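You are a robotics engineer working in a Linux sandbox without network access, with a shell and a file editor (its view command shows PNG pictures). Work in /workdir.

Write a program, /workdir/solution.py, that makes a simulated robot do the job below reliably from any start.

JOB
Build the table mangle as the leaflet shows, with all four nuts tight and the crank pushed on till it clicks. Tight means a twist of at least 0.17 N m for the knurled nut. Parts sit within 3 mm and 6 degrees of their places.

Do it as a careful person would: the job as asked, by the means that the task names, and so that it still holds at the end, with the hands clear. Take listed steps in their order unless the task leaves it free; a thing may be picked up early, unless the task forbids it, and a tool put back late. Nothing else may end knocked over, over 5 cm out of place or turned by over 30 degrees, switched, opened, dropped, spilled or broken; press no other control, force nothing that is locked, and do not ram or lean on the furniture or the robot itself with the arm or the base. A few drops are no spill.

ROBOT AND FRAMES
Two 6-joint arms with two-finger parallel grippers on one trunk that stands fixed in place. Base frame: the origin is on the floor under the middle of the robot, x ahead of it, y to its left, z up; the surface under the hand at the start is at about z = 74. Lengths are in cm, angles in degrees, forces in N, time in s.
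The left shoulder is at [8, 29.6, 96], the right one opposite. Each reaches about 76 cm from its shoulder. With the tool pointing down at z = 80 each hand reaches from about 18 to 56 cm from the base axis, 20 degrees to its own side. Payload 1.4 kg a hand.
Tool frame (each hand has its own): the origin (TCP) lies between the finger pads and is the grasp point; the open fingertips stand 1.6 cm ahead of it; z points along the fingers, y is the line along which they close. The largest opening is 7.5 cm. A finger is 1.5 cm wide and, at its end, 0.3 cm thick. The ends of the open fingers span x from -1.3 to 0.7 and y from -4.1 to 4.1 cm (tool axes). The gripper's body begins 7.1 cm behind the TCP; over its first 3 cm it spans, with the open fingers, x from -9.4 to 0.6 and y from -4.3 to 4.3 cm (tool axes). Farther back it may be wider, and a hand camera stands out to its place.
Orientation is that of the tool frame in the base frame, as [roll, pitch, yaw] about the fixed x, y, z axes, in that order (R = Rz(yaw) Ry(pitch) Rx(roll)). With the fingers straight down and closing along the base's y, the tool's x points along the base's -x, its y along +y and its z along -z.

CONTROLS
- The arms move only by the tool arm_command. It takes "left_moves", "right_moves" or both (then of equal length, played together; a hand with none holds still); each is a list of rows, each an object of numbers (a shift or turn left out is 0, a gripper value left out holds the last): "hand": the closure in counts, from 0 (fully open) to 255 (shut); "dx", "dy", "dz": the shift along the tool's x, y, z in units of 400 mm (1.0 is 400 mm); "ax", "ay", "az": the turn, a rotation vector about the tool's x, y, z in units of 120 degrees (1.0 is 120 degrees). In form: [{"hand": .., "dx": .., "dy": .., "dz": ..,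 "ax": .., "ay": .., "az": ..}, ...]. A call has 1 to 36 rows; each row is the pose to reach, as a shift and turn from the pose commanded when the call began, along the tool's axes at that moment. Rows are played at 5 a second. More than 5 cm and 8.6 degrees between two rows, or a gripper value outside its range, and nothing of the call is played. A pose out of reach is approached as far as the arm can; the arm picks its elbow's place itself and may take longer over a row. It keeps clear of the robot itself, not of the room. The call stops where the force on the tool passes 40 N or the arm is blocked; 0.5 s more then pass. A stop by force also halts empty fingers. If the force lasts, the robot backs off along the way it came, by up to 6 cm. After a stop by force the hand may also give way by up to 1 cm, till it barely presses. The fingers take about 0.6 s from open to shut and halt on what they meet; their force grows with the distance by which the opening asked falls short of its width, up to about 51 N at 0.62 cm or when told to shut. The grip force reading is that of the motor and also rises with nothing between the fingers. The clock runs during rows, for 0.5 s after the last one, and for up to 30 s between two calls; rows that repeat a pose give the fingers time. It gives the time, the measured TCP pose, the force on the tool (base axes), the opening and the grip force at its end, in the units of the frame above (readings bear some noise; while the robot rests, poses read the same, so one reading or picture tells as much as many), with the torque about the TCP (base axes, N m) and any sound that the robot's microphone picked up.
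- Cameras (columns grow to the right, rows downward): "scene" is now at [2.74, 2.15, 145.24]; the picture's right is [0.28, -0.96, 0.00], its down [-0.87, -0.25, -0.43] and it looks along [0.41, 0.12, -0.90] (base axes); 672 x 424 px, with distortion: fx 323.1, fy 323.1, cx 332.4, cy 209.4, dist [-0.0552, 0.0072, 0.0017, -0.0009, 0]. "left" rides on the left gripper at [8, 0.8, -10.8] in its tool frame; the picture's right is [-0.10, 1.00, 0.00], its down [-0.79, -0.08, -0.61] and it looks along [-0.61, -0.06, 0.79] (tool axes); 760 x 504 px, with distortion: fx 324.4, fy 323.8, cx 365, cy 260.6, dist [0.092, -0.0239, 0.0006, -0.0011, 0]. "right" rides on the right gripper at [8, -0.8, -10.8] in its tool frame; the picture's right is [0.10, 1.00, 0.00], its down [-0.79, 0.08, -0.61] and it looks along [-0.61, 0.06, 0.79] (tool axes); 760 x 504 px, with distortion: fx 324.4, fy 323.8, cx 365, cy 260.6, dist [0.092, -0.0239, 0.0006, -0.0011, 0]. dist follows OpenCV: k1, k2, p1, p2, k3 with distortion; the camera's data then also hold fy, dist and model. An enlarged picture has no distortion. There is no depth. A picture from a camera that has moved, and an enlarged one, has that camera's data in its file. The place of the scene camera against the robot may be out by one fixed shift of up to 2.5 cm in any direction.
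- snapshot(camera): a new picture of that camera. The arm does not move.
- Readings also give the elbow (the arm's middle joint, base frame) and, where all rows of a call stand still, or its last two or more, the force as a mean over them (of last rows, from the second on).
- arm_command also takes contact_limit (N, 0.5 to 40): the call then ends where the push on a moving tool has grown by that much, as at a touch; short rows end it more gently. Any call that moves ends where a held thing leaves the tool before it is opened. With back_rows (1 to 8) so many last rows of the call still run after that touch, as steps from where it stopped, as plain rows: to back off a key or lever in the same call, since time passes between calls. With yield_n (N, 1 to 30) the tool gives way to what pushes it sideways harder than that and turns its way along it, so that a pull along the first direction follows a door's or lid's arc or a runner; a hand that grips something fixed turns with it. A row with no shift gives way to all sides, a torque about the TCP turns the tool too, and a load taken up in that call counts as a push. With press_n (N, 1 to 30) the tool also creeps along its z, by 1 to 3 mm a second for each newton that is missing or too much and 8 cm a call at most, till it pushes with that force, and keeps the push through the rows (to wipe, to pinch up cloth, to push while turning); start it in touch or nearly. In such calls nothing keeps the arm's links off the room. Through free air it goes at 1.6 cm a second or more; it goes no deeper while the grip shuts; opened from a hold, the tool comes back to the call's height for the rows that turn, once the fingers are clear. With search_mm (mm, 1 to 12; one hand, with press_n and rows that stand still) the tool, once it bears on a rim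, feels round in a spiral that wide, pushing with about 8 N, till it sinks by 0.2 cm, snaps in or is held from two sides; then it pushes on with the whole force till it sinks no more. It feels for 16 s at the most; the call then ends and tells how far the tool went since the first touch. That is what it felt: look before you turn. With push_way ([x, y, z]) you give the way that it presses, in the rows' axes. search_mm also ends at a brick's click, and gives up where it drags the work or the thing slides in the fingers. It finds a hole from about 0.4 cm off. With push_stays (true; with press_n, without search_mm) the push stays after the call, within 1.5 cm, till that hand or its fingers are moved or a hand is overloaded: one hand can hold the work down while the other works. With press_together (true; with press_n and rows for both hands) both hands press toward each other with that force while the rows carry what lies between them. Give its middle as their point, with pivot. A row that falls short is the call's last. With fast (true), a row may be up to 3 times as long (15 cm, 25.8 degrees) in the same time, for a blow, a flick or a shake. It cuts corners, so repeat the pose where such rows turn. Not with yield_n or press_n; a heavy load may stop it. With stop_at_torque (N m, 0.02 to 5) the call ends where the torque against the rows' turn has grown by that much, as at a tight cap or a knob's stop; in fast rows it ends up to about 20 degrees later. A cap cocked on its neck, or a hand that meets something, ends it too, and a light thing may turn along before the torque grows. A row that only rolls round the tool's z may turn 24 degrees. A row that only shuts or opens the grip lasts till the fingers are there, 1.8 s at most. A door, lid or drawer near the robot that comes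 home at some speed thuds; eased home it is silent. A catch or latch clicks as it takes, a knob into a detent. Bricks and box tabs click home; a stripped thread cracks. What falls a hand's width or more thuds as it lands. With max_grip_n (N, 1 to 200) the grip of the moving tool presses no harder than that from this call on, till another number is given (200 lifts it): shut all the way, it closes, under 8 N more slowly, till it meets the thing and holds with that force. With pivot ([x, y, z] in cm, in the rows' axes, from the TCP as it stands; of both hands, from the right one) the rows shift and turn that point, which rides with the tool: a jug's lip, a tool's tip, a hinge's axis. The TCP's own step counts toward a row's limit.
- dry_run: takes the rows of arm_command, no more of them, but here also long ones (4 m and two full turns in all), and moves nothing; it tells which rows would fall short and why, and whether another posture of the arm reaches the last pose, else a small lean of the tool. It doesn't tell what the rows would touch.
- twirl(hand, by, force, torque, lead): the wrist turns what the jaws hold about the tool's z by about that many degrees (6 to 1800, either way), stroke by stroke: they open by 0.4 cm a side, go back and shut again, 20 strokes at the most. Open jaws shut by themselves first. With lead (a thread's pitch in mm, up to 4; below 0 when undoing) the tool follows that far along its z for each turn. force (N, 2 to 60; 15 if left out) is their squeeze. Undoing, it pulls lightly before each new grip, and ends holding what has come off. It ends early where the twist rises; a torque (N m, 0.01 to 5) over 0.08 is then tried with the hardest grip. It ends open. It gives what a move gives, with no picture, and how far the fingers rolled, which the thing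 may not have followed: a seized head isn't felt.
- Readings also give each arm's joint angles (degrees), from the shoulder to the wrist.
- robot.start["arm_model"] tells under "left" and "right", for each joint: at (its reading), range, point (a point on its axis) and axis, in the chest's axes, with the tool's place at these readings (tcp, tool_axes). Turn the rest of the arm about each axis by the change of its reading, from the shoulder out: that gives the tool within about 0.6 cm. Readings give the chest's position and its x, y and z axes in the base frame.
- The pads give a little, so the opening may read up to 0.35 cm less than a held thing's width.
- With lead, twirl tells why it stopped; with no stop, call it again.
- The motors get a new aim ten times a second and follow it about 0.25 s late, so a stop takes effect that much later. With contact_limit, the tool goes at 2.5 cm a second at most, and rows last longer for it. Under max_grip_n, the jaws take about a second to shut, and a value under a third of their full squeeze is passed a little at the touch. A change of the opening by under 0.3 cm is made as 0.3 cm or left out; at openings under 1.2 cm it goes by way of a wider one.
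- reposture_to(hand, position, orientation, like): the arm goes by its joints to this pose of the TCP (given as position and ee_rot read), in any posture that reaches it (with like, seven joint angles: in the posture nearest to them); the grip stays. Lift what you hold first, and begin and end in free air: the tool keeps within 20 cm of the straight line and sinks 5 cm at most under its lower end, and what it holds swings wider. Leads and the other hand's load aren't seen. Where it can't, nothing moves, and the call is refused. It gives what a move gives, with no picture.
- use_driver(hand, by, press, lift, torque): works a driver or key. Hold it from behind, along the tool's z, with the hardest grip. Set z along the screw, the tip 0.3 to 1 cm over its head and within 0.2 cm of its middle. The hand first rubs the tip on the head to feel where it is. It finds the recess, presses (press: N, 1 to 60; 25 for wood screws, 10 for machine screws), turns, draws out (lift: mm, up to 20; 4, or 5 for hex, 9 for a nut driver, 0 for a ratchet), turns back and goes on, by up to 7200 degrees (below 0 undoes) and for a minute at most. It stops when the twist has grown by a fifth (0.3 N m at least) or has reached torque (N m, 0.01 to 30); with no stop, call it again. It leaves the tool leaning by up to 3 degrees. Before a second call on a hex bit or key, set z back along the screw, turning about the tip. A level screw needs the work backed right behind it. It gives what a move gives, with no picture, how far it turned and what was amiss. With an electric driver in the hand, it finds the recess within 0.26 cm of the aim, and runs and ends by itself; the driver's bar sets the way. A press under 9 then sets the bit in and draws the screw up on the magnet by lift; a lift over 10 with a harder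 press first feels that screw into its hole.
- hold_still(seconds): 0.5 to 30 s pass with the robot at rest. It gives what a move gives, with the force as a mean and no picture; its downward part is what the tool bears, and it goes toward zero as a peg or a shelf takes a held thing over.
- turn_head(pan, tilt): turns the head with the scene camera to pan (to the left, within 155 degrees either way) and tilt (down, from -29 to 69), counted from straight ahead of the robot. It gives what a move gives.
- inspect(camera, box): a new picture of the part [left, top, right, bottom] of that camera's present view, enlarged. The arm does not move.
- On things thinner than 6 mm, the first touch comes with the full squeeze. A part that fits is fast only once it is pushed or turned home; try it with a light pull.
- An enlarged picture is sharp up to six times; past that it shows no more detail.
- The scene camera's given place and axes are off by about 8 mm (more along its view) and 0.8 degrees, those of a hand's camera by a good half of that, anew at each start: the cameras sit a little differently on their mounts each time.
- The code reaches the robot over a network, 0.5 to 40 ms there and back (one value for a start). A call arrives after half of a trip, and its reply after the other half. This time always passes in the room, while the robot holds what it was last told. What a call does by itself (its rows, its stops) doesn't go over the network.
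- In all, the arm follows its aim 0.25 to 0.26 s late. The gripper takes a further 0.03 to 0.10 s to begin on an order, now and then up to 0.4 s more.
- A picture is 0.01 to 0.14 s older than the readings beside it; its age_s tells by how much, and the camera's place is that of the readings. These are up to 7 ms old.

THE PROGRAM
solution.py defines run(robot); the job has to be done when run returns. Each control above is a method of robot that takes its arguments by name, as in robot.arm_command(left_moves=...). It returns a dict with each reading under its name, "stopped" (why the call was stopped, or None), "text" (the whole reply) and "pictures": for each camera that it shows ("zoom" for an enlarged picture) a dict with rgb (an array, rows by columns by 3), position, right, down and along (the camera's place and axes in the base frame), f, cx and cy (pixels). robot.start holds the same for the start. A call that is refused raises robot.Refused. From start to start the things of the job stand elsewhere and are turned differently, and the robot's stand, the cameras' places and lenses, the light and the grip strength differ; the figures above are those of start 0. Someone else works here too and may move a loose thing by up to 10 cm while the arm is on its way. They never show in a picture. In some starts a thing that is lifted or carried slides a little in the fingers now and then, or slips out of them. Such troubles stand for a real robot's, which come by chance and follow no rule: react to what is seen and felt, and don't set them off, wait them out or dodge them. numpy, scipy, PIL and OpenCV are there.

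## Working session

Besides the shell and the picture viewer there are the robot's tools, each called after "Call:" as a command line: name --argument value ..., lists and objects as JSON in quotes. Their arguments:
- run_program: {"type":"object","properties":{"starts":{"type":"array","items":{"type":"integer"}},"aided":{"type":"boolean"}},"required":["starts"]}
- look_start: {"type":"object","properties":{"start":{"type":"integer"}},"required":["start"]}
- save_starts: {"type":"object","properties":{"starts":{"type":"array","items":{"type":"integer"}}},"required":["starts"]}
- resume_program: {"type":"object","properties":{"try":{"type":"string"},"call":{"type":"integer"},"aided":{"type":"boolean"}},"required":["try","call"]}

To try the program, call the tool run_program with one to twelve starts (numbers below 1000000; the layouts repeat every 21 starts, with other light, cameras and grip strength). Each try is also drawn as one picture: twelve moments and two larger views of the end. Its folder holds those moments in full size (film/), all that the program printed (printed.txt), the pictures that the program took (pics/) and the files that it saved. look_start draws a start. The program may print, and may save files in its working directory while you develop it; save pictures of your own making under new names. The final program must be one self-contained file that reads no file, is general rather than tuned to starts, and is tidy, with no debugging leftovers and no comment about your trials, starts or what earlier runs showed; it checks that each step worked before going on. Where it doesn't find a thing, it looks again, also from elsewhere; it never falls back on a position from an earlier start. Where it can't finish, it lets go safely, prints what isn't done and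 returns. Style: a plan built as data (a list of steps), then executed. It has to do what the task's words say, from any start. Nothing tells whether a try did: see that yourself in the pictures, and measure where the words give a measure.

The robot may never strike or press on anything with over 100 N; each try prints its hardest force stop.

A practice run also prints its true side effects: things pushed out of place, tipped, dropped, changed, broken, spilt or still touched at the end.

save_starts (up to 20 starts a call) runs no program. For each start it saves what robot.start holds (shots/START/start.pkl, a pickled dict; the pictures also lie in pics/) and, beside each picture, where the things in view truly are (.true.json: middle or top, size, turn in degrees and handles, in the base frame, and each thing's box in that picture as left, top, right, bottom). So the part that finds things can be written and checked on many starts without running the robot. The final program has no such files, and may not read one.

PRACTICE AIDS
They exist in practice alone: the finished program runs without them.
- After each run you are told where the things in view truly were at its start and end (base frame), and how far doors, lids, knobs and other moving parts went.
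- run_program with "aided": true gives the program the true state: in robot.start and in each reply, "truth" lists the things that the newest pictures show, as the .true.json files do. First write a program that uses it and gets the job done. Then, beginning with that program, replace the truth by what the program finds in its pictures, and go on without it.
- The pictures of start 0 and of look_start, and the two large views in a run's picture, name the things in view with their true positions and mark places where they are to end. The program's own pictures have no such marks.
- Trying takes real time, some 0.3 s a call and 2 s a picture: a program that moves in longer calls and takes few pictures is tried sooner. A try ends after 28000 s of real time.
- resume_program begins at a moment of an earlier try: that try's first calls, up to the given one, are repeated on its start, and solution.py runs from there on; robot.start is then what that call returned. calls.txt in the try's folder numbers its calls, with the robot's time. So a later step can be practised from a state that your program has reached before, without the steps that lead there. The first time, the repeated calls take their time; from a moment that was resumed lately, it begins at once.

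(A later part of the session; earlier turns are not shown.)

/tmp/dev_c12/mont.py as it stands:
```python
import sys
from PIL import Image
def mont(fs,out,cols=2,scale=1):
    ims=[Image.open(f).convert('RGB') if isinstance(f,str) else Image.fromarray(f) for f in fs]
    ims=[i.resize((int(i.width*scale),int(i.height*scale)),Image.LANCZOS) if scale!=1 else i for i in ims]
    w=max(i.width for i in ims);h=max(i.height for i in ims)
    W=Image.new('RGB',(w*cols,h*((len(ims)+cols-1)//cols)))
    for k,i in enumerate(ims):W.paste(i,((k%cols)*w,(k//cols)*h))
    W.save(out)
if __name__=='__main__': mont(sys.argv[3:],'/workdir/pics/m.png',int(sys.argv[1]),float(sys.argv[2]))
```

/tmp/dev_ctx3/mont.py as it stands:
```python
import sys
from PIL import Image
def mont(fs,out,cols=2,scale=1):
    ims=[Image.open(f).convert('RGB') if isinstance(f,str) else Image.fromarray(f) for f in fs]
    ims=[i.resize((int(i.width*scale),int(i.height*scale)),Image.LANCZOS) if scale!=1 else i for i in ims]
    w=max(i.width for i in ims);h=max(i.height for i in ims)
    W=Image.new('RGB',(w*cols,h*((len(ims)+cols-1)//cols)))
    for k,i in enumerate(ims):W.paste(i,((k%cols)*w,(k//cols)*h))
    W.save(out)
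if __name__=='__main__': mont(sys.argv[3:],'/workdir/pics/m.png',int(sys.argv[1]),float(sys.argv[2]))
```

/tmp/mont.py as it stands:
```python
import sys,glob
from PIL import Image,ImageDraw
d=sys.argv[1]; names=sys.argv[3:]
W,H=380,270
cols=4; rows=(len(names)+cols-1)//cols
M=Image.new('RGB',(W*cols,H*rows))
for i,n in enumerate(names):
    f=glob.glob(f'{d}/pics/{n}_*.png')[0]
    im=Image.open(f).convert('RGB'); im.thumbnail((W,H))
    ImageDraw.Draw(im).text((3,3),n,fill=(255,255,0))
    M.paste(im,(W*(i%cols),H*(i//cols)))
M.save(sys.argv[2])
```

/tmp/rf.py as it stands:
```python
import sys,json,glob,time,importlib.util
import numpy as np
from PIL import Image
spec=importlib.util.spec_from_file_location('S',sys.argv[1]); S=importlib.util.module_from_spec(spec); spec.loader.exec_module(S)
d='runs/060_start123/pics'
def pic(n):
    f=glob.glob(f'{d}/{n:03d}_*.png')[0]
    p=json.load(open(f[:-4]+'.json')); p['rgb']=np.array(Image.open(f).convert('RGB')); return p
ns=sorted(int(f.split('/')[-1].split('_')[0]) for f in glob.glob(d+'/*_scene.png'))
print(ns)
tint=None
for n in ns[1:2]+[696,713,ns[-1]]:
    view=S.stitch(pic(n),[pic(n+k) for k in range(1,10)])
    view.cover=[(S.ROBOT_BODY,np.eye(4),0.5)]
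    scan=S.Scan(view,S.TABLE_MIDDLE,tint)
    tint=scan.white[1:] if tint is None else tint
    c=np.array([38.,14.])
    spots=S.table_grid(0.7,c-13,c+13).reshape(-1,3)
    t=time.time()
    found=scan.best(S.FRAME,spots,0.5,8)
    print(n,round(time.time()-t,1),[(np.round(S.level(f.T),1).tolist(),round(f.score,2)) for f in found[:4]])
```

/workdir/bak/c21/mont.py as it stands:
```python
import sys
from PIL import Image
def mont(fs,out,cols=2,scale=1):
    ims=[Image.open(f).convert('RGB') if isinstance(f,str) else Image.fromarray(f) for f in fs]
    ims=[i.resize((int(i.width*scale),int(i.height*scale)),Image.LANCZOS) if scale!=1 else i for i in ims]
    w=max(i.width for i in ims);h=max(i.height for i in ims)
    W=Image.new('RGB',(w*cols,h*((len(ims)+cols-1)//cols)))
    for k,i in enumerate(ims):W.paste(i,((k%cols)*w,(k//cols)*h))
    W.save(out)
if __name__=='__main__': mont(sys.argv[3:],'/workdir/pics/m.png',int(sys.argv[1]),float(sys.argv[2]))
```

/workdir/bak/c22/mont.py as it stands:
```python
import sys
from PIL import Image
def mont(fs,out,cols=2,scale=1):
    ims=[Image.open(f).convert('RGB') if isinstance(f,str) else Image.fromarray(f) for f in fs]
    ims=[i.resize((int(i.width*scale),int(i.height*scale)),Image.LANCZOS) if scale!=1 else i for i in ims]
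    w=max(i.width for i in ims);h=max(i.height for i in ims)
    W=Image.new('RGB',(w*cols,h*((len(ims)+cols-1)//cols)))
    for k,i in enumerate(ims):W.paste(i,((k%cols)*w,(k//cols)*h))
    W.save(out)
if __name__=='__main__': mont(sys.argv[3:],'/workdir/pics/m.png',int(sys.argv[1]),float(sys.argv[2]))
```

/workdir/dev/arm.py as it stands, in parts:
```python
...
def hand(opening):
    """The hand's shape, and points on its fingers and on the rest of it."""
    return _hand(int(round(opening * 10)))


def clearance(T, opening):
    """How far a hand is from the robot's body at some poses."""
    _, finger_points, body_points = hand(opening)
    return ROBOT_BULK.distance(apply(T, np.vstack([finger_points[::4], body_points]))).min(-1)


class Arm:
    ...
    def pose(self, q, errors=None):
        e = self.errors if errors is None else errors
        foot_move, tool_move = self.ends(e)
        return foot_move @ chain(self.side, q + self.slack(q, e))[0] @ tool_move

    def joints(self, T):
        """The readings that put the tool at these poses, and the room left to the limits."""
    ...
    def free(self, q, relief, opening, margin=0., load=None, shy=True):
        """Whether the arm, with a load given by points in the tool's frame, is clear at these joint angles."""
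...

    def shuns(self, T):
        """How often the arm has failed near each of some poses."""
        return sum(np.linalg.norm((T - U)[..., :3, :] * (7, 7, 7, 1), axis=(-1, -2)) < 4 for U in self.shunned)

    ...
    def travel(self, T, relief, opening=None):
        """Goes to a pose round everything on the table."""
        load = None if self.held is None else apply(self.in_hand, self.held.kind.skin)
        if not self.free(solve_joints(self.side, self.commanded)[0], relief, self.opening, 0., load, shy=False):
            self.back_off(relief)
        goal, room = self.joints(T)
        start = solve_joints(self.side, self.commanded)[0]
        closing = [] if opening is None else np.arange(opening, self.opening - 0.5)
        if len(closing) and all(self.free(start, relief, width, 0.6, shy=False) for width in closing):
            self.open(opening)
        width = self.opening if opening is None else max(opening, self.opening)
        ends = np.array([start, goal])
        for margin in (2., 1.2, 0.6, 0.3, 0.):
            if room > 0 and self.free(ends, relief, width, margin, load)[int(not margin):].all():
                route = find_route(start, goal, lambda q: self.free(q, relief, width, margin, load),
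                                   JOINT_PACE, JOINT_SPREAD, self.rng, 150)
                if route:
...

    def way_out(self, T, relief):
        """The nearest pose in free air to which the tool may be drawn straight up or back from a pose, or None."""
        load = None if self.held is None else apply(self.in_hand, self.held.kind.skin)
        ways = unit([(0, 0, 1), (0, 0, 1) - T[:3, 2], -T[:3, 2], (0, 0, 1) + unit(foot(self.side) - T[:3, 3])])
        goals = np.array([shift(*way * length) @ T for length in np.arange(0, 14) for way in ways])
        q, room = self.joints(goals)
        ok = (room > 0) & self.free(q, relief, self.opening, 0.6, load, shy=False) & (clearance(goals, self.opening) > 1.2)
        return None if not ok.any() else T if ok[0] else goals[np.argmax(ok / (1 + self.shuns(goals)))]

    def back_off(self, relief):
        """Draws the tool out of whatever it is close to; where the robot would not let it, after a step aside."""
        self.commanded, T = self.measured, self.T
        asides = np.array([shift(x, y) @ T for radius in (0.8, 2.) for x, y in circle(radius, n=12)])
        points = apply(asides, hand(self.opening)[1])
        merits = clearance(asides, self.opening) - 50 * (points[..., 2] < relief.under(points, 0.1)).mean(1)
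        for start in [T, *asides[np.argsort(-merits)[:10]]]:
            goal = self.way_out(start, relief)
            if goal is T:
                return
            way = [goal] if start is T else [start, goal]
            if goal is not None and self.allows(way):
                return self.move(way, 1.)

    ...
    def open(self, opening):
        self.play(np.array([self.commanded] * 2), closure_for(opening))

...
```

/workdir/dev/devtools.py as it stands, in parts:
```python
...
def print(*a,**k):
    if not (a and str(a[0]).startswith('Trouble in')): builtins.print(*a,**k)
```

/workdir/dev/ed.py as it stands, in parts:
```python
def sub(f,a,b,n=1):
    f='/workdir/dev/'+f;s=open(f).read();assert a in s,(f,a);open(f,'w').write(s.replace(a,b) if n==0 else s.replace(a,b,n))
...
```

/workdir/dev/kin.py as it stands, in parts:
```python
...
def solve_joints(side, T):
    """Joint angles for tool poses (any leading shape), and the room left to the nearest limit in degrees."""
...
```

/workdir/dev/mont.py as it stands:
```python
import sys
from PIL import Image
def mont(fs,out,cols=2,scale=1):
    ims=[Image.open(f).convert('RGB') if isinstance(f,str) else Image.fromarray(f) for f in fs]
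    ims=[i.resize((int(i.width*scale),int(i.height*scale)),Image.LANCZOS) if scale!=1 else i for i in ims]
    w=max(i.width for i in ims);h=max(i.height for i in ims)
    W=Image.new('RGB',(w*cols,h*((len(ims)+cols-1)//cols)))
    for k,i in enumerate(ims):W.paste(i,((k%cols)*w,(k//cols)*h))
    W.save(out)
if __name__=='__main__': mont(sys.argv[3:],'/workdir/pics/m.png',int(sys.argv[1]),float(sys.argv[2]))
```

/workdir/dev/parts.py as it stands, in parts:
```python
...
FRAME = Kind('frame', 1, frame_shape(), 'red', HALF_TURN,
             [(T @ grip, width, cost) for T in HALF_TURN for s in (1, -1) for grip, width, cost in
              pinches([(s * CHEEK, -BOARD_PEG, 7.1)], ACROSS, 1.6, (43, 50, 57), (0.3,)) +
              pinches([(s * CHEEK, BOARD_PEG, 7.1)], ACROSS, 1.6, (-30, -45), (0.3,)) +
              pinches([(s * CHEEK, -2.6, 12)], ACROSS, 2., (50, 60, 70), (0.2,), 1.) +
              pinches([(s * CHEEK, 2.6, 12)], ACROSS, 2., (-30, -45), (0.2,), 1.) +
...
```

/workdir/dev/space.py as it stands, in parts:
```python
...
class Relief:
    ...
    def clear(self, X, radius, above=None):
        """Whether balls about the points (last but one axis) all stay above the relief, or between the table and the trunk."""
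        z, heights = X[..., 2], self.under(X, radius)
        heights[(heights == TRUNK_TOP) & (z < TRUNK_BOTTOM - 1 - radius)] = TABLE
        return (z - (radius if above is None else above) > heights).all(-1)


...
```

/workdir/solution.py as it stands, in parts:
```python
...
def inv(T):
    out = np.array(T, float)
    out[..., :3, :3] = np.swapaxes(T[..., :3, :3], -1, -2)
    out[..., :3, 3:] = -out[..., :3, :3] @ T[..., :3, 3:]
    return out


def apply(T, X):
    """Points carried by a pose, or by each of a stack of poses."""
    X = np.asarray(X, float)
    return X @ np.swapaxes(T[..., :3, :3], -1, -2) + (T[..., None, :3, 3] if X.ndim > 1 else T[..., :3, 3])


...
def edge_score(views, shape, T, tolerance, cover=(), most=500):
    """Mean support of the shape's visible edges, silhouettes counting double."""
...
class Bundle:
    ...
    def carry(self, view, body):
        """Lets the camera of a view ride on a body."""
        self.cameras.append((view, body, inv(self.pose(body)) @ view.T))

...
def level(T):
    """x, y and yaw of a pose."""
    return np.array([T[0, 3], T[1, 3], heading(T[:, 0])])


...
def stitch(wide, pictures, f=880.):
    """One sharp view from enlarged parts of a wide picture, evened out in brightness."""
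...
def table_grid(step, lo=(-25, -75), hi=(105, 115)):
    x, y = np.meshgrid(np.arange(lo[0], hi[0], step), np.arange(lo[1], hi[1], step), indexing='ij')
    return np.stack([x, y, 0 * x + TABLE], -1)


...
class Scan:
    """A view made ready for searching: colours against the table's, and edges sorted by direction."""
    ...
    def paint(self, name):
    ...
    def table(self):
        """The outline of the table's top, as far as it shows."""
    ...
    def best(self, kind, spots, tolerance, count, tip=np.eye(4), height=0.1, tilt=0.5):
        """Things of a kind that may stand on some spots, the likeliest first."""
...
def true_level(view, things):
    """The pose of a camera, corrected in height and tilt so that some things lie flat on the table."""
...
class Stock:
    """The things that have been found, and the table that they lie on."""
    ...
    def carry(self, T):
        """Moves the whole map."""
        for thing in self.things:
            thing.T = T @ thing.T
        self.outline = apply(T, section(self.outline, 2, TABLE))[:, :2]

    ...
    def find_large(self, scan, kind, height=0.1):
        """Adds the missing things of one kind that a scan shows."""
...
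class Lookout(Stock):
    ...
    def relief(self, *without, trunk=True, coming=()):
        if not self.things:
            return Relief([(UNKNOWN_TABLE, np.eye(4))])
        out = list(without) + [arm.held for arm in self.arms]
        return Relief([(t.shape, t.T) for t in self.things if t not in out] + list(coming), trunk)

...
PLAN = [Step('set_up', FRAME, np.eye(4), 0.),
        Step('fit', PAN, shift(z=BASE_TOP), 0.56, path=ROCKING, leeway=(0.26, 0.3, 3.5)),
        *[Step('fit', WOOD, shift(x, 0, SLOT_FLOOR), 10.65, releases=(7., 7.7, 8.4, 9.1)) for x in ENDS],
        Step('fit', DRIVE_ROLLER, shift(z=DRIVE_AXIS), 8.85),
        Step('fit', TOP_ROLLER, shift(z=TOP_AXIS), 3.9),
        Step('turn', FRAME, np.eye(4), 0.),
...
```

View /workdir/runs/060_start128/film.png

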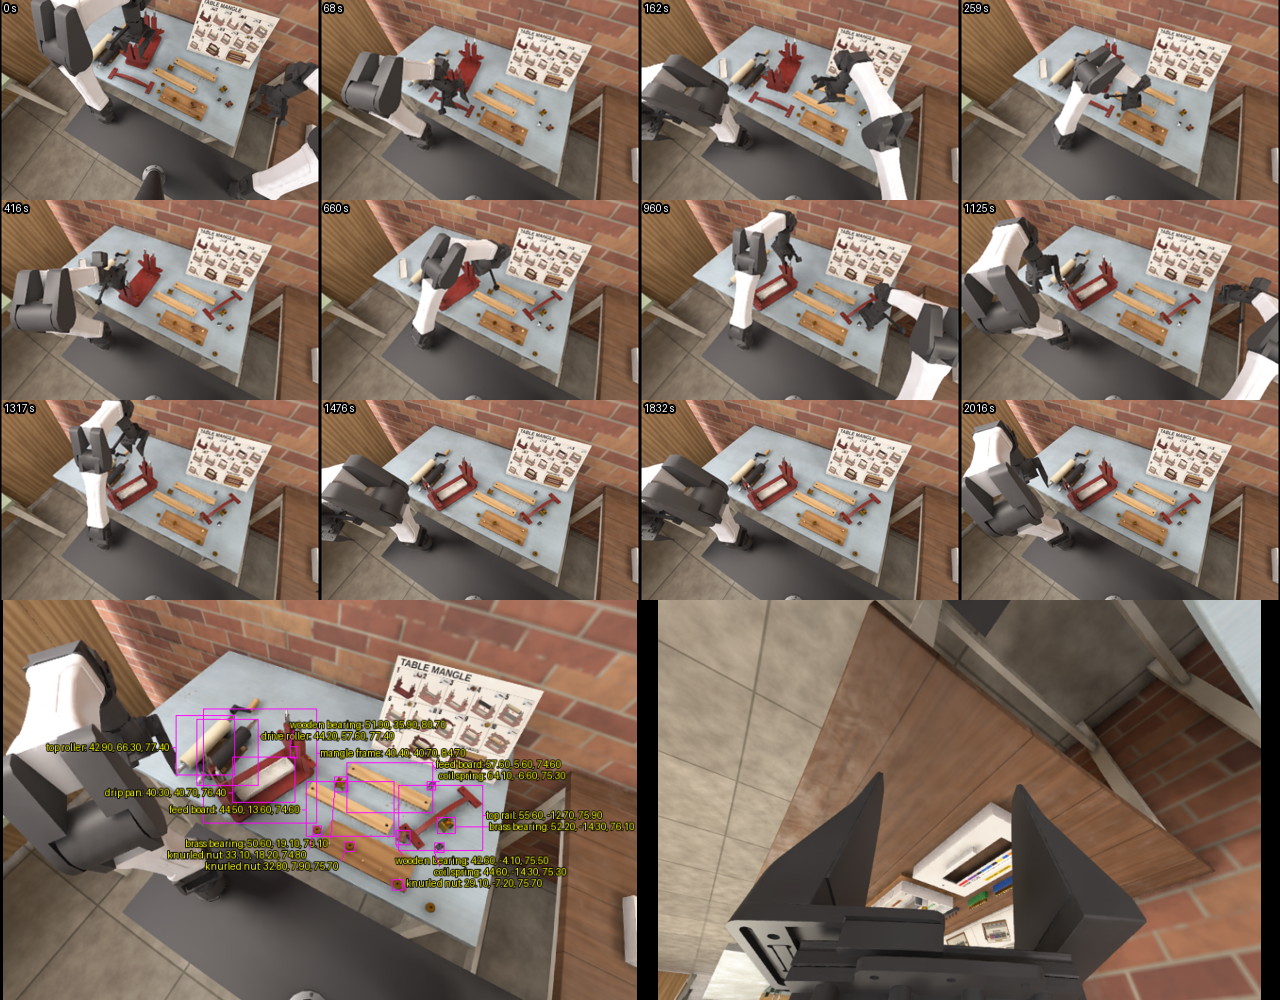

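```bash
cd /workdir; grep -n "^PAINTS" -A12 solution.py; grep -n "^class Solid" -A135 solution.py | cut -d- -f2- | head -150; grep -n "^class Kind" -A48 solution.py | cut -d- -f2-; grep -n "= Kind(" solution.py | cut -c1-200; grep -n "^def in_sight" -A22 solution.py; grep -n "^def edge_score" -A10 solution.py
```

```text
1358:PAINTS = {'table': ((-0.9, -0.07, -0.09, -9), (0.6, 0.045, 0.055, 9)),
1359-          'red': ((-1.9, 0.62, 0.2, 0), (0, 1.5, 0.8, 0.8)),
1360-          'black': ((-3, -0.1, -0.15, -9), (-0.6, 0.28, 0.28, 9)),
1361-          'steel': ((-3, -0.1, -0.15, -9), (-0.42, 0.24, 0.3, 9)),
1362-          'cream': ((-0.7, 0, 0.04, 0), (0.7, 0.22, 0.32, 9)),
1363-          'white': ((-0.6, 0.015, 0.025, 0), (0.7, 0.19, 0.21, 9)),
1364-          'pine': ((-0.5, 0.12, 0.28, 0), (0.5, 0.35, 0.56, 9)),
1365-          'oak': ((-0.9, 0.3, 0.4, 1.1), (0.2, 0.55, 0.75, 2)),
1366-          'brown': ((-2, 0.25, 0.2, 0.74), (-0.25, 0.7, 0.8, 1.2)),
1367-          'brass': ((-2, -0.1, 0.48, 1.9), (0.6, 0.75, 2.5, 99))}
1368-PALE = ('table', 'white', 'cream')
1369-
1370-
118:class Solid:
    """Convex body spanned between two polygons with the same number of corners."""

    def __init__(self, a, b, tag='', drawn=True):
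        a, b = np.asarray(a, float), np.asarray(b, float)
        n = len(a)
        self.tag, self.drawn, self.corners = tag, drawn, np.vstack([a, b])
        a1, b1 = np.roll(a, -1, 0), np.roll(b, -1, 0)
        normals = unit(np.vstack([np.cross(b1 - a, b - a1), np.cross(a, a1).sum(0), np.cross(b, b1).sum(0)]))
        points = np.vstack([(a + a1 + b + b1) / 4, a.mean(0), b.mean(0)])
        normals *= np.sign(((points - self.corners.mean(0)) * normals).sum(1))[:, None]
        self.planes = np.c_[normals, -(self.corners @ normals.T).max(0)]
        k = np.arange(n)
        self.edges = np.vstack([np.c_[k, (k + 1) % n, k, k * 0 + n],
                                np.c_[k + n, (k + 1) % n + n, k, k * 0 + n + 1],
                                np.c_[k, k + n, k, (k - 1) % n]])

    def moved(self, T):
        a, b = np.split(apply(T, self.corners), 2)
        return Solid(a, b, self.tag, self.drawn)


def section(outline, axis, at):
    return np.insert(np.asarray(outline, float), axis, at, axis=1)


def prism(outline, axis, lo, hi, tag='', drawn=True):
    return Solid(section(outline, axis, lo), section(outline, axis, hi), tag, drawn)


def rectangle(u0, u1, v0, v1):
    return np.array([(u0, v0), (u1, v0), (u1, v1), (u0, v1)], float)


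def box(x0, x1, y0, y1, z0, z1, tag='', drawn=True):
    return prism(rectangle(x0, x1, y0, y1), 2, z0, z1, tag, drawn)


def circle(r, centre=(0, 0), n=32):
    a = np.arange(n) * 2 * np.pi / n
    return np.c_[np.cos(a), np.sin(a)] * r + centre


def rounded(hu, hv, r):
    a = np.radians([q * 90 + k * 15 for q in range(4) for k in range(7)])
    signs = np.repeat([(1, 1), (-1, 1), (-1, -1), (1, -1)], 7, axis=0)
    return signs * (hu - r, hv - r) + np.c_[np.cos(a), np.sin(a)] * r


def cone(axis, centre, r0, r1, lo, hi, tag='', n=32):
    return Solid(section(circle(r0, centre, n), axis, lo), section(circle(r1, centre, n), axis, hi), tag)


def tube(a, b, r):
    across = np.linalg.svd([b - a])[2][1:]
    return Solid(a + circle(r, n=8) @ across, b + circle(r, n=8) @ across, drawn=False)


def rod(axis, centre, r, lo, hi, tag='', bevel=(0, 0), n=32):
    """Cylinder along an axis as a list of solids, with chamfers at its ends."""
    s = np.sign(hi - lo)
    a, b = lo + s * bevel[0], hi - s * bevel[1]
    out = [cone(axis, centre, r, r, a, b, tag, n)]
    if bevel[0]:
        out.append(cone(axis, centre, r - bevel[0], r, lo, a, tag, n))
    if bevel[1]:
        out.append(cone(axis, centre, r, r - bevel[1], b, hi, tag, n))
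    return out


def ring(outline, axis, at):
    points = section(outline, axis, at)
    return np.vstack([points, points[:1]])


class Shape:
    """Union of solids with sample points on its edges; wires are extra lines such as the rims of holes.

    doubt tells how far the edges that show in a picture may lie from these.
    bloom moves them toward the brighter side, as blur makes a pale thing look larger than it is."""

    def __init__(self, solids, wires=(), spacing=0.25, layout=None, doubt=0.08, bloom=0.):
        self.solids, self.doubt, self.bloom = solids, doubt, bloom
        self.planes = np.vstack([s.planes for s in solids])
        self.first = np.cumsum([0] + [len(s.planes) for s in solids[:-1]])
        self.corners = np.vstack([s.corners for s in solids])
        self.centres = np.array([s.corners.mean(0) for s in solids])
        self.radii = np.array([np.linalg.norm(s.corners - c, axis=1).max() for s, c in zip(solids, self.centres)])
        self.lo, self.hi = self.corners.min(0), self.corners.max(0)
        self.centre = (self.lo + self.hi) / 2
        self.radius = np.linalg.norm(self.corners - self.centre, axis=1).max()
        segments = [np.hstack([s.corners[s.edges[:, 0]], s.corners[s.edges[:, 1]],
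                               s.planes[s.edges[:, 2], :3], s.planes[s.edges[:, 3], :3]]) for s in solids if s.drawn]
        segments += [np.hstack([w[:-1], w[1:], np.zeros((len(w) - 1, 6))]) for w in wires]
        tags = [s.tag for s in solids if s.drawn] + ['wire'] * len(wires)
        tags = np.repeat(tags, [len(s) for s in segments])
        segments = np.vstack(segments) if segments else np.zeros((0, 12))
        a, b, n1, n2 = np.split(segments, 4, axis=1)
        if layout is None:
            length = np.linalg.norm(b - a, axis=1)
            marks = np.arange(spacing / 2, length.sum(), spacing)
            index = np.searchsorted(np.cumsum(length), marks)
            long = np.nonzero(length > 1.5 * spacing)[0]
            counts = np.round(length[long] / spacing).astype(int)
            short = length[index] <= 1.5 * spacing
            along = np.r_[1 - (np.cumsum(length)[index] - marks)[short] / length[index[short]],
                          np.concatenate([(np.arange(c) + 0.5) / c for c in counts] + [[]])]
            index = np.r_[index[short], np.repeat(long, counts)]
            keep = self._exposed(a[index] + along[:, None] * (b - a)[index], unit(b - a)[index], n1[index], n2[index])
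            layout = index[keep], along[keep]
        self.layout = index, along = layout
        self.points = a[index] + along[:, None] * (b - a)[index]
        self.tangents, self.n1, self.n2, self.tags = unit(b - a)[index], n1[index], n2[index], tags[index]
        self.wire = ~self.n1.any(1)
        self.smooth = (self.n1 * self.n2).sum(1) > 0.93

    def _exposed(self, points, tangents, n1, n2):
        """Edge samples that are neither buried nor on a flat seam between two solids."""
        keep = np.ones(len(points), bool)
        smooth = (n1 * n2).sum(1) > 0.93
        keep[smooth] = self.distance(points[smooth] + 0.004 * n1[smooth]) > 0
        sharp = np.nonzero(n1.any(1) & ~smooth)[0]
        u, v = n1[sharp], np.cross(tangents[sharp], n1[sharp])
        filled = sum(self.distance(points[sharp] + 0.02 * (math.cos(a) * u + math.sin(a) * v)) < 0
                     for a in (np.arange(24) + 0.5) * np.pi / 12)
        keep[sharp] = (np.abs(filled - 12) > 1) & (filled < 23)
        return keep

    def distance(self, X):
        """Lower bound of the distance from points to the shape, negative inside."""
        if not len(X):
            return np.zeros(0)
        return np.maximum.reduceat(X @ self.planes[:, :3].T + self.planes[:, 3], self.first, axis=-1).min(-1)

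    def blocks(self, X, eye, grow=-0.015):
        """Which of the points are hidden from the eye by this shape."""
734:class Kind:
    """A sort of thing: its shape and paint, the turns that leave it unchanged, its grips and how it can lie."""

    def __init__(self, name, count, shape, paint, turns, grips=(), ups=((0, 0, 1),), spare=1.6):
        self.name, self.count, self.shape, self.paint, self.turns = name, count, shape, paint, np.array(turns)
        grips = [g for g in grips if shape.distance(apply(g[0], finger_skin(g[1] + 0.4))).min() > 0]
        self.grips, self.widths, self.costs = (np.array([g[k] for g in grips]) for k in range(3))
        self.spare, self.small = spare, shape.radius < 4
        self.skin = skin(shape.solids, 0.9)
        self.rests = [set_down(shape, pose(Rotation.align_vectors([(0, 0, 1)], [up])[0].as_matrix())) for up in unit(ups)]
        self.stands = [T for T in self.rests if np.abs(T[2, :3]).max() > 0.99]

    def turned_over(self, T):
        return T @ shift(z=self.shape.hi[2]) @ turn_x(180)

    def nearest(self, T, other):
        """Of the poses that look the same as T, the one that is turned least from another."""
        T = min(T @ self.turns, key=lambda U: gap(U, other)[1])
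        axis = np.abs(unit(rvec(self.turns[1]))) if len(self.turns) > 2 else np.zeros(3)
        return T @ pose(rot(axis * rvec(inv(T) @ other)))

    def yaws(self, rest, step):
        """Headings that all give a different look in one way of lying."""
        same = sum(abs((rest @ T @ inv(rest))[2, 2] - 1) < 1e-6 for T in self.turns)
        return np.linspace(0, 360 / same, math.ceil(360 / same / step), endpoint=False) if same < 8 else [0.]


ANY_LEAN, SOME_LEAN = range(-165, 181, 15), range(-30, 46, 5)
ABOUT_X, ABOUT_Z = [turn_x(a) for a in range(0, 360, 15)], [turn_z(a) for a in range(0, 360, 15)]
ALONG = [(x, 0) for x in (0, 2, -2, 4, -4)]
STRAIGHT, ACROSS, ENDWISE = np.eye(4), turn_z(90), turn_x(90)
BLOCK_UPS = [(0, 0, 1), (0, 1, 0), (1, 0, 0)]
WOOD_HEIGHT, LAST_RESORT = 2.2, 20.

FRAME = Kind('frame', 1, frame_shape(), 'red', HALF_TURN,
             [(T @ grip, width, cost) for T in HALF_TURN for s in (1, -1) for grip, width, cost in
              pinches([(s * CHEEK, -BOARD_PEG, 7.1)], ACROSS, 1.6, (43, 50, 57), (0.3,)) +
              pinches([(s * CHEEK, BOARD_PEG, 7.1)], ACROSS, 1.6, (-30, -45), (0.3,)) +
              pinches([(s * CHEEK, -2.6, 12)], ACROSS, 2., (50, 60, 70), (0.2,), 1.) +
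              pinches([(s * CHEEK, 2.6, 12)], ACROSS, 2., (-30, -45), (0.2,), 1.) +
              pinches([(-CHEEK, s * 2.45, 12.2)], STRAIGHT, 3.1, (62,), (-0.4,), 1.5) +
              pinches([(-CHEEK, s * 2.45, 14.)], STRAIGHT, 3.1, (40,), (0.,), 2.) +
              pinches([(CHEEK, s * 2.45, 12)], STRAIGHT, 3.1, (-35, -45), (0.,), 1.5)], spare=1.1)
PAN = Kind('drip pan', 1, pan_shape(), 'white', HALF_TURN,
           [g for lean in SOME_LEAN for g in pinches([(x + lean / 5.7, 0, 1.2) for x in (-0.2, 0.7, 0.05, 0.45, -0.5, 1.)], STRAIGHT, 5.4, [lean])],
           spare=1.8)
WOOD = Kind('wooden bearing', 2, Shape(bearing_solids(0, WOOD_HEIGHT), spacing=0.07), 'brown', HALF_TURN,
            pinches([(0, 0, 1.3), (0, 0, 1.65), (0, 0, 0.9)], ACROSS, 3., ANY_LEAN, (0.65, 1.)) +
            pinches([(1.1, 0, 1.1), (-1.1, 0, 1.1)], STRAIGHT, 2.8, ANY_LEAN, (0.65, 1.), 1.) +
768:FRAME = Kind('frame', 1, frame_shape(), 'red', HALF_TURN,
777:PAN = Kind('drip pan', 1, pan_shape(), 'white', HALF_TURN,
780:WOOD = Kind('wooden bearing', 2, Shape(bearing_solids(0, WOOD_HEIGHT), spacing=0.07), 'brown', HALF_TURN,
784:BRASS = Kind('brass bearing', 2, Shape(bearing_solids(3.03, 0.05) + rod(2, (0, 0), 0.46, 3.03, 4.23, bevel=(0, 0.12)), spacing=0.07),
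788:DRIVE_ROLLER = Kind('drive roller', 1, roller_shape(True), 'black', ABOUT_X,
790:TOP_ROLLER = Kind('top roller', 1, roller_shape(False), 'cream', ABOUT_X + [turn_z(180) @ T for T in ABOUT_X],
792:SPRING = Kind('spring', 2, Shape(rod(2, (0, 0), 0.88, 0, 2.6, bevel=(0.07, 0.07)), [ring(circle(0.61), 2, z) for z in (0, 2.6)],
798:RAIL = Kind('top rail', 1, rail_shape(), 'red', HALF_TURN,
800:NUT = Kind('knurled nut', 4, nut_shape(), 'brass', ABOUT_Z,
804:BOARD = Kind('feed board', 2, board_shape(), 'pine', HALF_TURN,
806:CRANK = Kind('crank', 1, crank_shape(), 'black', [np.eye(4)],
814:PEG_BOARD = Kind('peg board', 1, Shape([box(-13, 13, -4.9, 4.9, 0, 0.9)]), 'oak', HALF_TURN)
815:CRADLE = Kind('cradle', 1, Shape([box(-6.4, 6.4, -7.7, 7.7, 0, 0.9), box(-5.8, 5.8, -7, 7, 0.9, 1.2, drawn=False)]),
817:LEAFLET = Kind('leaflet', 1, Shape([prism([(0, 0), (15, 26.1), (15.1, 26.1), (20, 0)], 1, -21, 21)], spacing=0.5),
359:def in_sight(view, shape, T, cover=(), most=500):
360-    """The edge samples of a shape that show in a view, and which of them lie on a silhouette."""
361-    M = inv(view.T) @ T
362-    index, contour = shape.outline(inv(M)[:3, 3])
363-    Y = apply(M, shape.points[index])
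364-    uv = view.pixels(Y)
365-    step = view.pixels(Y + 0.05 * shape.tangents[index] @ M[:3, :3].T) - uv
366-    k = np.nonzero((Y[:, 2] > 2) & view.inside(uv) & (np.linalg.norm(step, axis=1) * Y[:, 2] > 0.01 * view.f))[0]
367-    k = k[::1 + len(k) // (4 * most)]
368-    for other, U, grow in list(cover) + [c for c in view.cover if c[0] is not shape]:
369-        k = k[~other.blocks(apply(inv(U) @ T, shape.points[index[k]]), apply(inv(U), view.T[:3, 3]), grow)]
370-    if len(k) > most:
371-        k = k[np.linspace(0, len(k) - 1, most).astype(int)]
372-    return index[k], contour[k]
373-
374-
375-class Trace:
376-    """The edges of a shape that are in sight in one view, each with the image edges found across it."""
377-
378-    def __init__(self, view, shape, T, reach, shown=None):
379-        M = inv(view.T) @ T
380-        index, self.contour = shown or in_sight(view, shape, T)
381-        self.view, self.reach, self.doubt, self.points, self.n = view, reach, shape.doubt, shape.points[index], len(index)
454:def edge_score(views, shape, T, tolerance, cover=(), most=500):
455-    """Mean support of the shape's visible edges, silhouettes counting double."""
456-    total, count = 0., 1e-9
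457-    for view in views:
458-        t = Trace(view, shape, T, 2.5 * tolerance, in_sight(view, shape, T, cover, most))
459-        if t.n:
460-            weights = 0.5 + 0.5 * t.contour
461-            total, count = total + weights @ t.support(T, tolerance), count + weights.sum()
462-    return total / count
463-
464-
```

```bash
cd /workdir; python3 /tmp/mont.py runs/060_start128 /tmp/m128.png 517 521 527 537 544 546 547 548 565 570 572 573 595 606 614 637
```

```text
(no output)
```

View /tmp/m128.png

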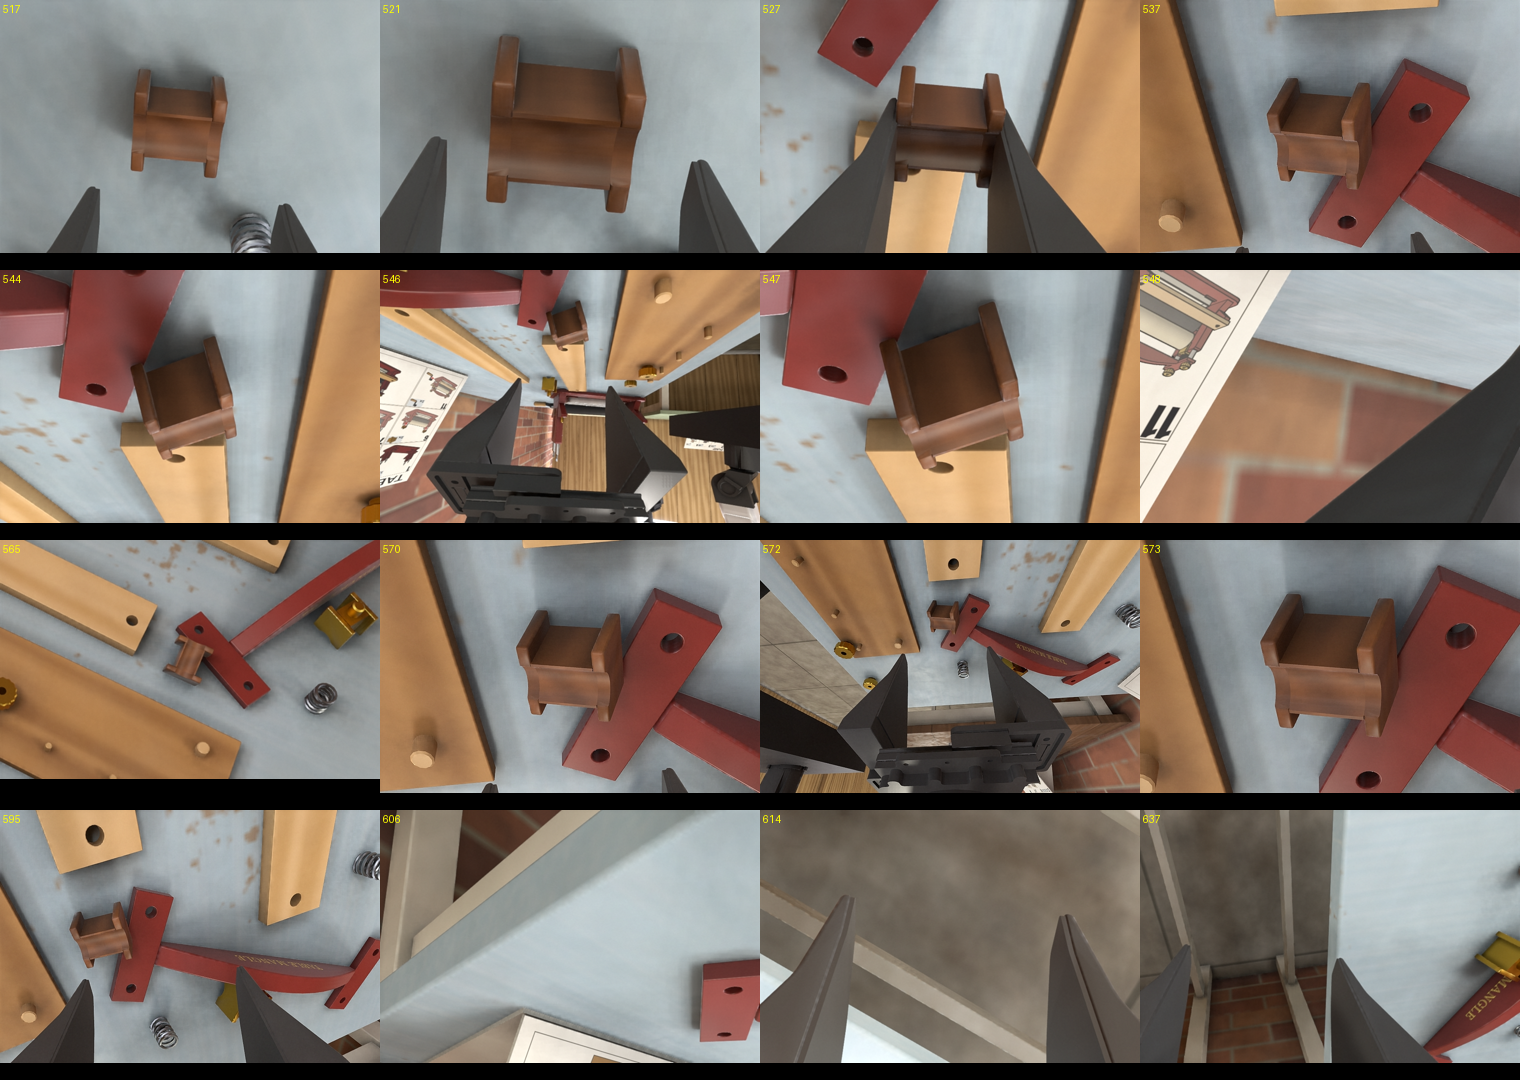

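```bash
cd /workdir; mkdir -p bak/c23; cp dev/{geo,kin,parts,space,arm,see,find,look,shop,move,job}.py bak/c23/; cat dev/ed.py; cat dev/build.py | head -40; cd dev; export PYTHONPATH=.:$PYTHONPATH; cat > /tmp/e_26.py <<'E'
from ed import sub
sub('arm.py','''        if not self.free(solve_joints(self.side, self.commanded)[0], relief, self.opening, 0., load, shy=False):
            self.back_off(relief)
        goal, room = self.joints(T)
''','''        if not self.free(solve_joints(self.side, self.commanded)[0], relief, self.opening, 0., load, shy=False):
            self.back_off(relief)
        if not self.can_spread(solve_joints(self.side, self.commanded)[0], relief, opening or 0., 0.2):
            self.back_off(relief, opening)
        goal, room = self.joints(T)
''')
sub('arm.py','''    def shuns(self, T):''','''    def can_spread(self, q, relief, opening, margin):
        """Whether the fingers meet nothing if they spread to some opening at these joint angles."""
        widths = np.arange(opening, self.opening + 0.5, -1.)
        return np.all([relief.clear(apply(self.pose(q), hand(width)[1]), 0.1 + margin) for width in widths], 0)

    def shuns(self, T):''')
sub('arm.py','def way_out(self, T, relief):','def way_out(self, T, relief, opening):')
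sub('arm.py','''(clearance(goals, self.opening) > 1.2)
''','''(clearance(goals, self.opening) > 1.2)
        ok &= self.can_spread(q, relief, opening, 0.6)
''')
sub('arm.py','def back_off(self, relief):','def back_off(self, relief, opening=0.):')
sub('arm.py','self.way_out(start, relief)','self.way_out(start, relief, opening)')
E
python3 /tmp/e_26.py; grep -n "way_out\|back_off" *.py | grep -v "^e_\|^[a-z][0-9]"; grep -n "^class Relief" -A50 space.py; grep -n "^def hand" -B2 -A16 kin.py; grep -n "^STUD\|STUD," parts.py | head -3
cd ..; cat > /tmp/rf2.py <<'E'
exec(open('/tmp/rf.py').read().split('tint=None')[0])
tint=None
places=[(s.kind,s.place) for s in S.PLAN[1:12] if s.action=='fit' and s.kind is not S.RAIL]
for n in [9,696,736,796,850,905]:
    view=S.stitch(pic(n),[pic(n+k) for k in range(1,10)])
    view.cover=[(S.ROBOT_BODY,np.eye(4),0.5)]
    scan=S.Scan(view,S.TABLE_MIDDLE,tint)
    if tint is None:
        tint=scan.white[1:]
        L=S.Stock(); L.outline=scan.table()
        for kind in (S.FRAME,S.LEAFLET,S.BOARD,S.PEG_BOARD,S.RAIL): L.find_large(scan,kind,1.5)
        fix=np.eye(4)
        for _ in range(2):
            T=S.true_level(view,L.things)@S.inv(view.T); L.carry(T); view.T=T@view.T; fix=T@fix
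        np.save('/tmp/fix123.npy',fix); np.save('/tmp/tint123.npy',tint); print(fix.round(3)); continue
    view.T=fix@view.T
    scan=S.Scan(view,S.TABLE_MIDDLE,tint)
    c=np.array([38.,14.])
    spots=S.table_grid(0.7,c-13,c+13).reshape(-1,3)
    for hide in ([],['black','cream']):
        for p in hide: scan.hidden|=scan.paint(p)
        t=time.time()
        found=scan.best(S.FRAME,spots,0.5,8)
        print(n,hide,round(time.time()-t,1),[(np.round(S.level(f.T),1).tolist(),round(float(f.score),2),
           round(float(S.edge_score([view],S.FRAME.shape,f.T,0.1,[(k.shape,f.T@p,0.05) for k,p in places])),2)) for f in found[:4]])
E
python3 /tmp/rf2.py solution.py
```

```text
def sub(f,a,b,n=1):
    f='/workdir/dev/'+f;s=open(f).read();assert a in s,(f,a);open(f,'w').write(s.replace(a,b) if n==0 else s.replace(a,b,n))
def cut(f,a,b,new):
    f='/workdir/dev/'+f;s=open(f).read();i=s.index(a);j=s.index(b,i+1) if b else len(s);open(f,'w').write(s[:i]+new+s[j:])
import re,sys
MODS='geo kin parts space arm see find look shop move job'.split()
def build(tail=None,final=False):
    imports=[];body=[]
    import os
    for m in [m for m in MODS if os.path.exists(f'/workdir/dev/{m}.py')]+([] if final else ['devtools'])+([tail] if tail else []):
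        for l in open(f'/workdir/dev/{m}.py').read().rstrip().split('\n')+['','']:
            if re.match(r'from (%s|devtools) import \*'%'|'.join(MODS),l): continue
            if re.match(r'(import|from) \w',l):
                if l not in imports: imports.append(l)
                continue
            if final and l.rstrip().endswith('#DEV'): continue
            body.append(l)
    imports.sort(key=lambda l:(l.split()[1].split('.')[0] in('cv2','numpy','scipy'),l.startswith('from'),l))
    doc=open('/workdir/dev/doc.txt').read() if final else ''
    s=doc+'\n'.join(imports)+'\n\n'+'\n'.join(body).rstrip()+'\n'
    s=re.sub(r'\n{4,}','\n\n\n',s)
    compile(s,'solution.py','exec');open('/workdir/solution.py','w').write(s);print(len(s.split('\n')),'lines')
if __name__=='__main__': build(None if sys.argv[1]=='final' else sys.argv[1],sys.argv[1]=='final')
arm.py:265:            self.back_off(relief)
arm.py:267:            self.back_off(relief, opening)
arm.py:303:    def way_out(self, T, relief, opening):
arm.py:313:    def back_off(self, relief, opening=0.):
arm.py:320:            goal = self.way_out(start, relief, opening)
job.py:551:            arm.back_off(self.relief())
40:class Relief:
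41-    """Height map of the table, the robot's trunk and some shapes."""
42-
43-    def __init__(self, items, trunk=True):
44-        self.heights = np.full(CELLS, TABLE, np.float32)
45-        for shape, T in items + [(ROBOT_BULK, np.eye(4))] * trunk:
46-            stamp(self.heights, shape, T)
47-        self._swollen = {}
48-
49-    def under(self, X, radius):
50-        """The greatest height within a radius of each point."""
51-        pool = 1 if radius < 1.5 else 4
52-        if radius not in self._swollen:
53-            heights = self.heights.reshape(CELLS[0] // pool, pool, -1, pool).max((1, 3))
54-            self._swollen[radius] = cv2.dilate(heights, disc(radius / CELL / pool))
55-        i, j = cell_of(X)
56-        return self._swollen[radius][i // pool, j // pool]
57-
58-    def clear(self, X, radius, above=None):
59-        """Whether balls about the points (last but one axis) all stay above the relief, or between the table and the trunk."""
60-        z, heights = X[..., 2], self.under(X, radius)
61-        heights[(heights == TRUNK_TOP) & (z < TRUNK_BOTTOM - 1 - radius)] = TABLE
62-        return (z - (radius if above is None else above) > heights).all(-1)
63-
64-
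65-def line_of(a, b, pace):
66-    """Steps from a to b, both included, none longer than pace in any coordinate."""
67-    return np.linspace(a, b, max(1, math.ceil(np.max(np.abs(b - a) / pace))) + 1)
68-
69-
70-def find_route(a, b, free, pace, spread, rng, tries=500):
71-    """Corners of a short route from a to b along which free holds, or None."""
72-    def open_between(p, q):
73-        steps = line_of(p, q, pace)[1:-1]
74-        return not len(steps) or (free(steps[::3]).all() and free(steps).all())
75-
76-    def length(route):
77-        return np.linalg.norm(np.diff(route, axis=0) / pace, axis=1).sum()
78-
79-    if open_between(a, b):
80-        return [a, b]
81-    trees = [([a], [0]), ([b], [0])]
82-    for n in range(tries):
83-        centres = a + rng.uniform(-0.1, 1.1, (24, 1)) * (b - a)
84-        samples = centres + rng.normal(size=centres.shape) * spread * (0.3 + min(1.5, n / 60))
85-        samples = samples[free(samples)]
86-        if not len(samples):
87-            continue
88-        joined = []
89-        for nodes, parents in trees:
90-            nearest = np.argsort(np.linalg.norm((np.array(nodes) - samples[0]) / pace, axis=1))[:2]
7:CHEEK, STUD, BOARD_PEG = 12.5, 2.9, 7.
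[0, 9, 110, 628, 696, 713, 736, 756, 773, 796, 813, 830, 850, 867, 885, 905]
[[ 1.    -0.    -0.004  0.581]
 [ 0.     1.    -0.     0.054]
 [ 0.004  0.     1.     1.93 ]
 [ 0.     0.     0.     1.   ]]
696 [] 1.6 [([32.2, 13.3, 86.7], 0.16, 0.26), ([31.7, 13.4, 91.9], 0.14, 0.22), ([31.9, 13.5, 91.4], 0.13, 0.21), ([31.7, 13.0, 97.5], 0.12, 0.2)]
696 ['black', 'cream'] 2.5 [([35.4, 13.1, 86.8], 0.68, 0.73), ([35.4, 13.1, 86.8], 0.68, 0.73), ([36.2, 13.3, 91.0], 0.35, 0.37), ([33.2, 13.0, 82.5], 0.23, 0.25)]
736 [] 1.8 [([31.4, 11.4, 93.7], 0.15, 0.24), ([29.3, 11.4, 91.1], 0.14, 0.19), ([29.5, 11.3, 93.8], 0.14, 0.19), ([30.3, 11.1, 100.6], 0.14, 0.23)]
736 ['black', 'cream'] 2.3 [([34.1, 11.5, 92.6], 0.68, 0.74), ([34.3, 11.5, 92.2], 0.54, 0.58), ([33.4, 11.7, 96.2], 0.32, 0.35), ([32.6, 11.2, 88.1], 0.29, 0.29)]
796 [] 1.7 [([32.2, 12.0, 91.0], 0.15, 0.26), ([30.3, 11.8, 97.4], 0.14, 0.2), ([31.4, 11.7, 103.1], 0.14, 0.2), ([32.1, 11.9, 82.9], 0.13, 0.23)]
796 ['black', 'cream'] 2.4 [([34.6, 12.2, 95.2], 0.7, 0.74), ([34.6, 12.2, 95.2], 0.69, 0.74), ([35.2, 12.1, 92.7], 0.37, 0.37), ([33.7, 12.0, 90.3], 0.34, 0.36)]
850 [] 1.7 [([32.4, 12.0, 90.6], 0.15, 0.26), ([32.1, 12.0, 94.5], 0.15, 0.25), ([31.1, 11.7, 102.1], 0.14, 0.2), ([30.2, 11.7, 98.1], 0.13, 0.17)]
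850 ['black', 'cream'] 2.5 [([34.6, 12.2, 95.2], 0.69, 0.74), ([34.6, 12.2, 95.2], 0.69, 0.74), ([35.2, 12.1, 92.8], 0.38, 0.37), ([33.9, 12.3, 99.1], 0.28, 0.34)]
905 [] 1.9 [([32.1, 11.5, 86.5], 0.15, 0.27), ([32.1, 11.7, 92.7], 0.15, 0.24), ([32.1, 13.0, 87.5], 0.13, 0.25), ([30.0, 11.1, 102.9], 0.13, 0.2)]
905 ['black', 'cream'] 2.7 [([34.2, 12.0, 97.0], 0.71, 0.74), ([34.2, 12.0, 97.0], 0.7, 0.74), ([33.6, 12.1, 100.3], 0.34, 0.35), ([31.9, 11.6, 84.9], 0.27, 0.25)]
```

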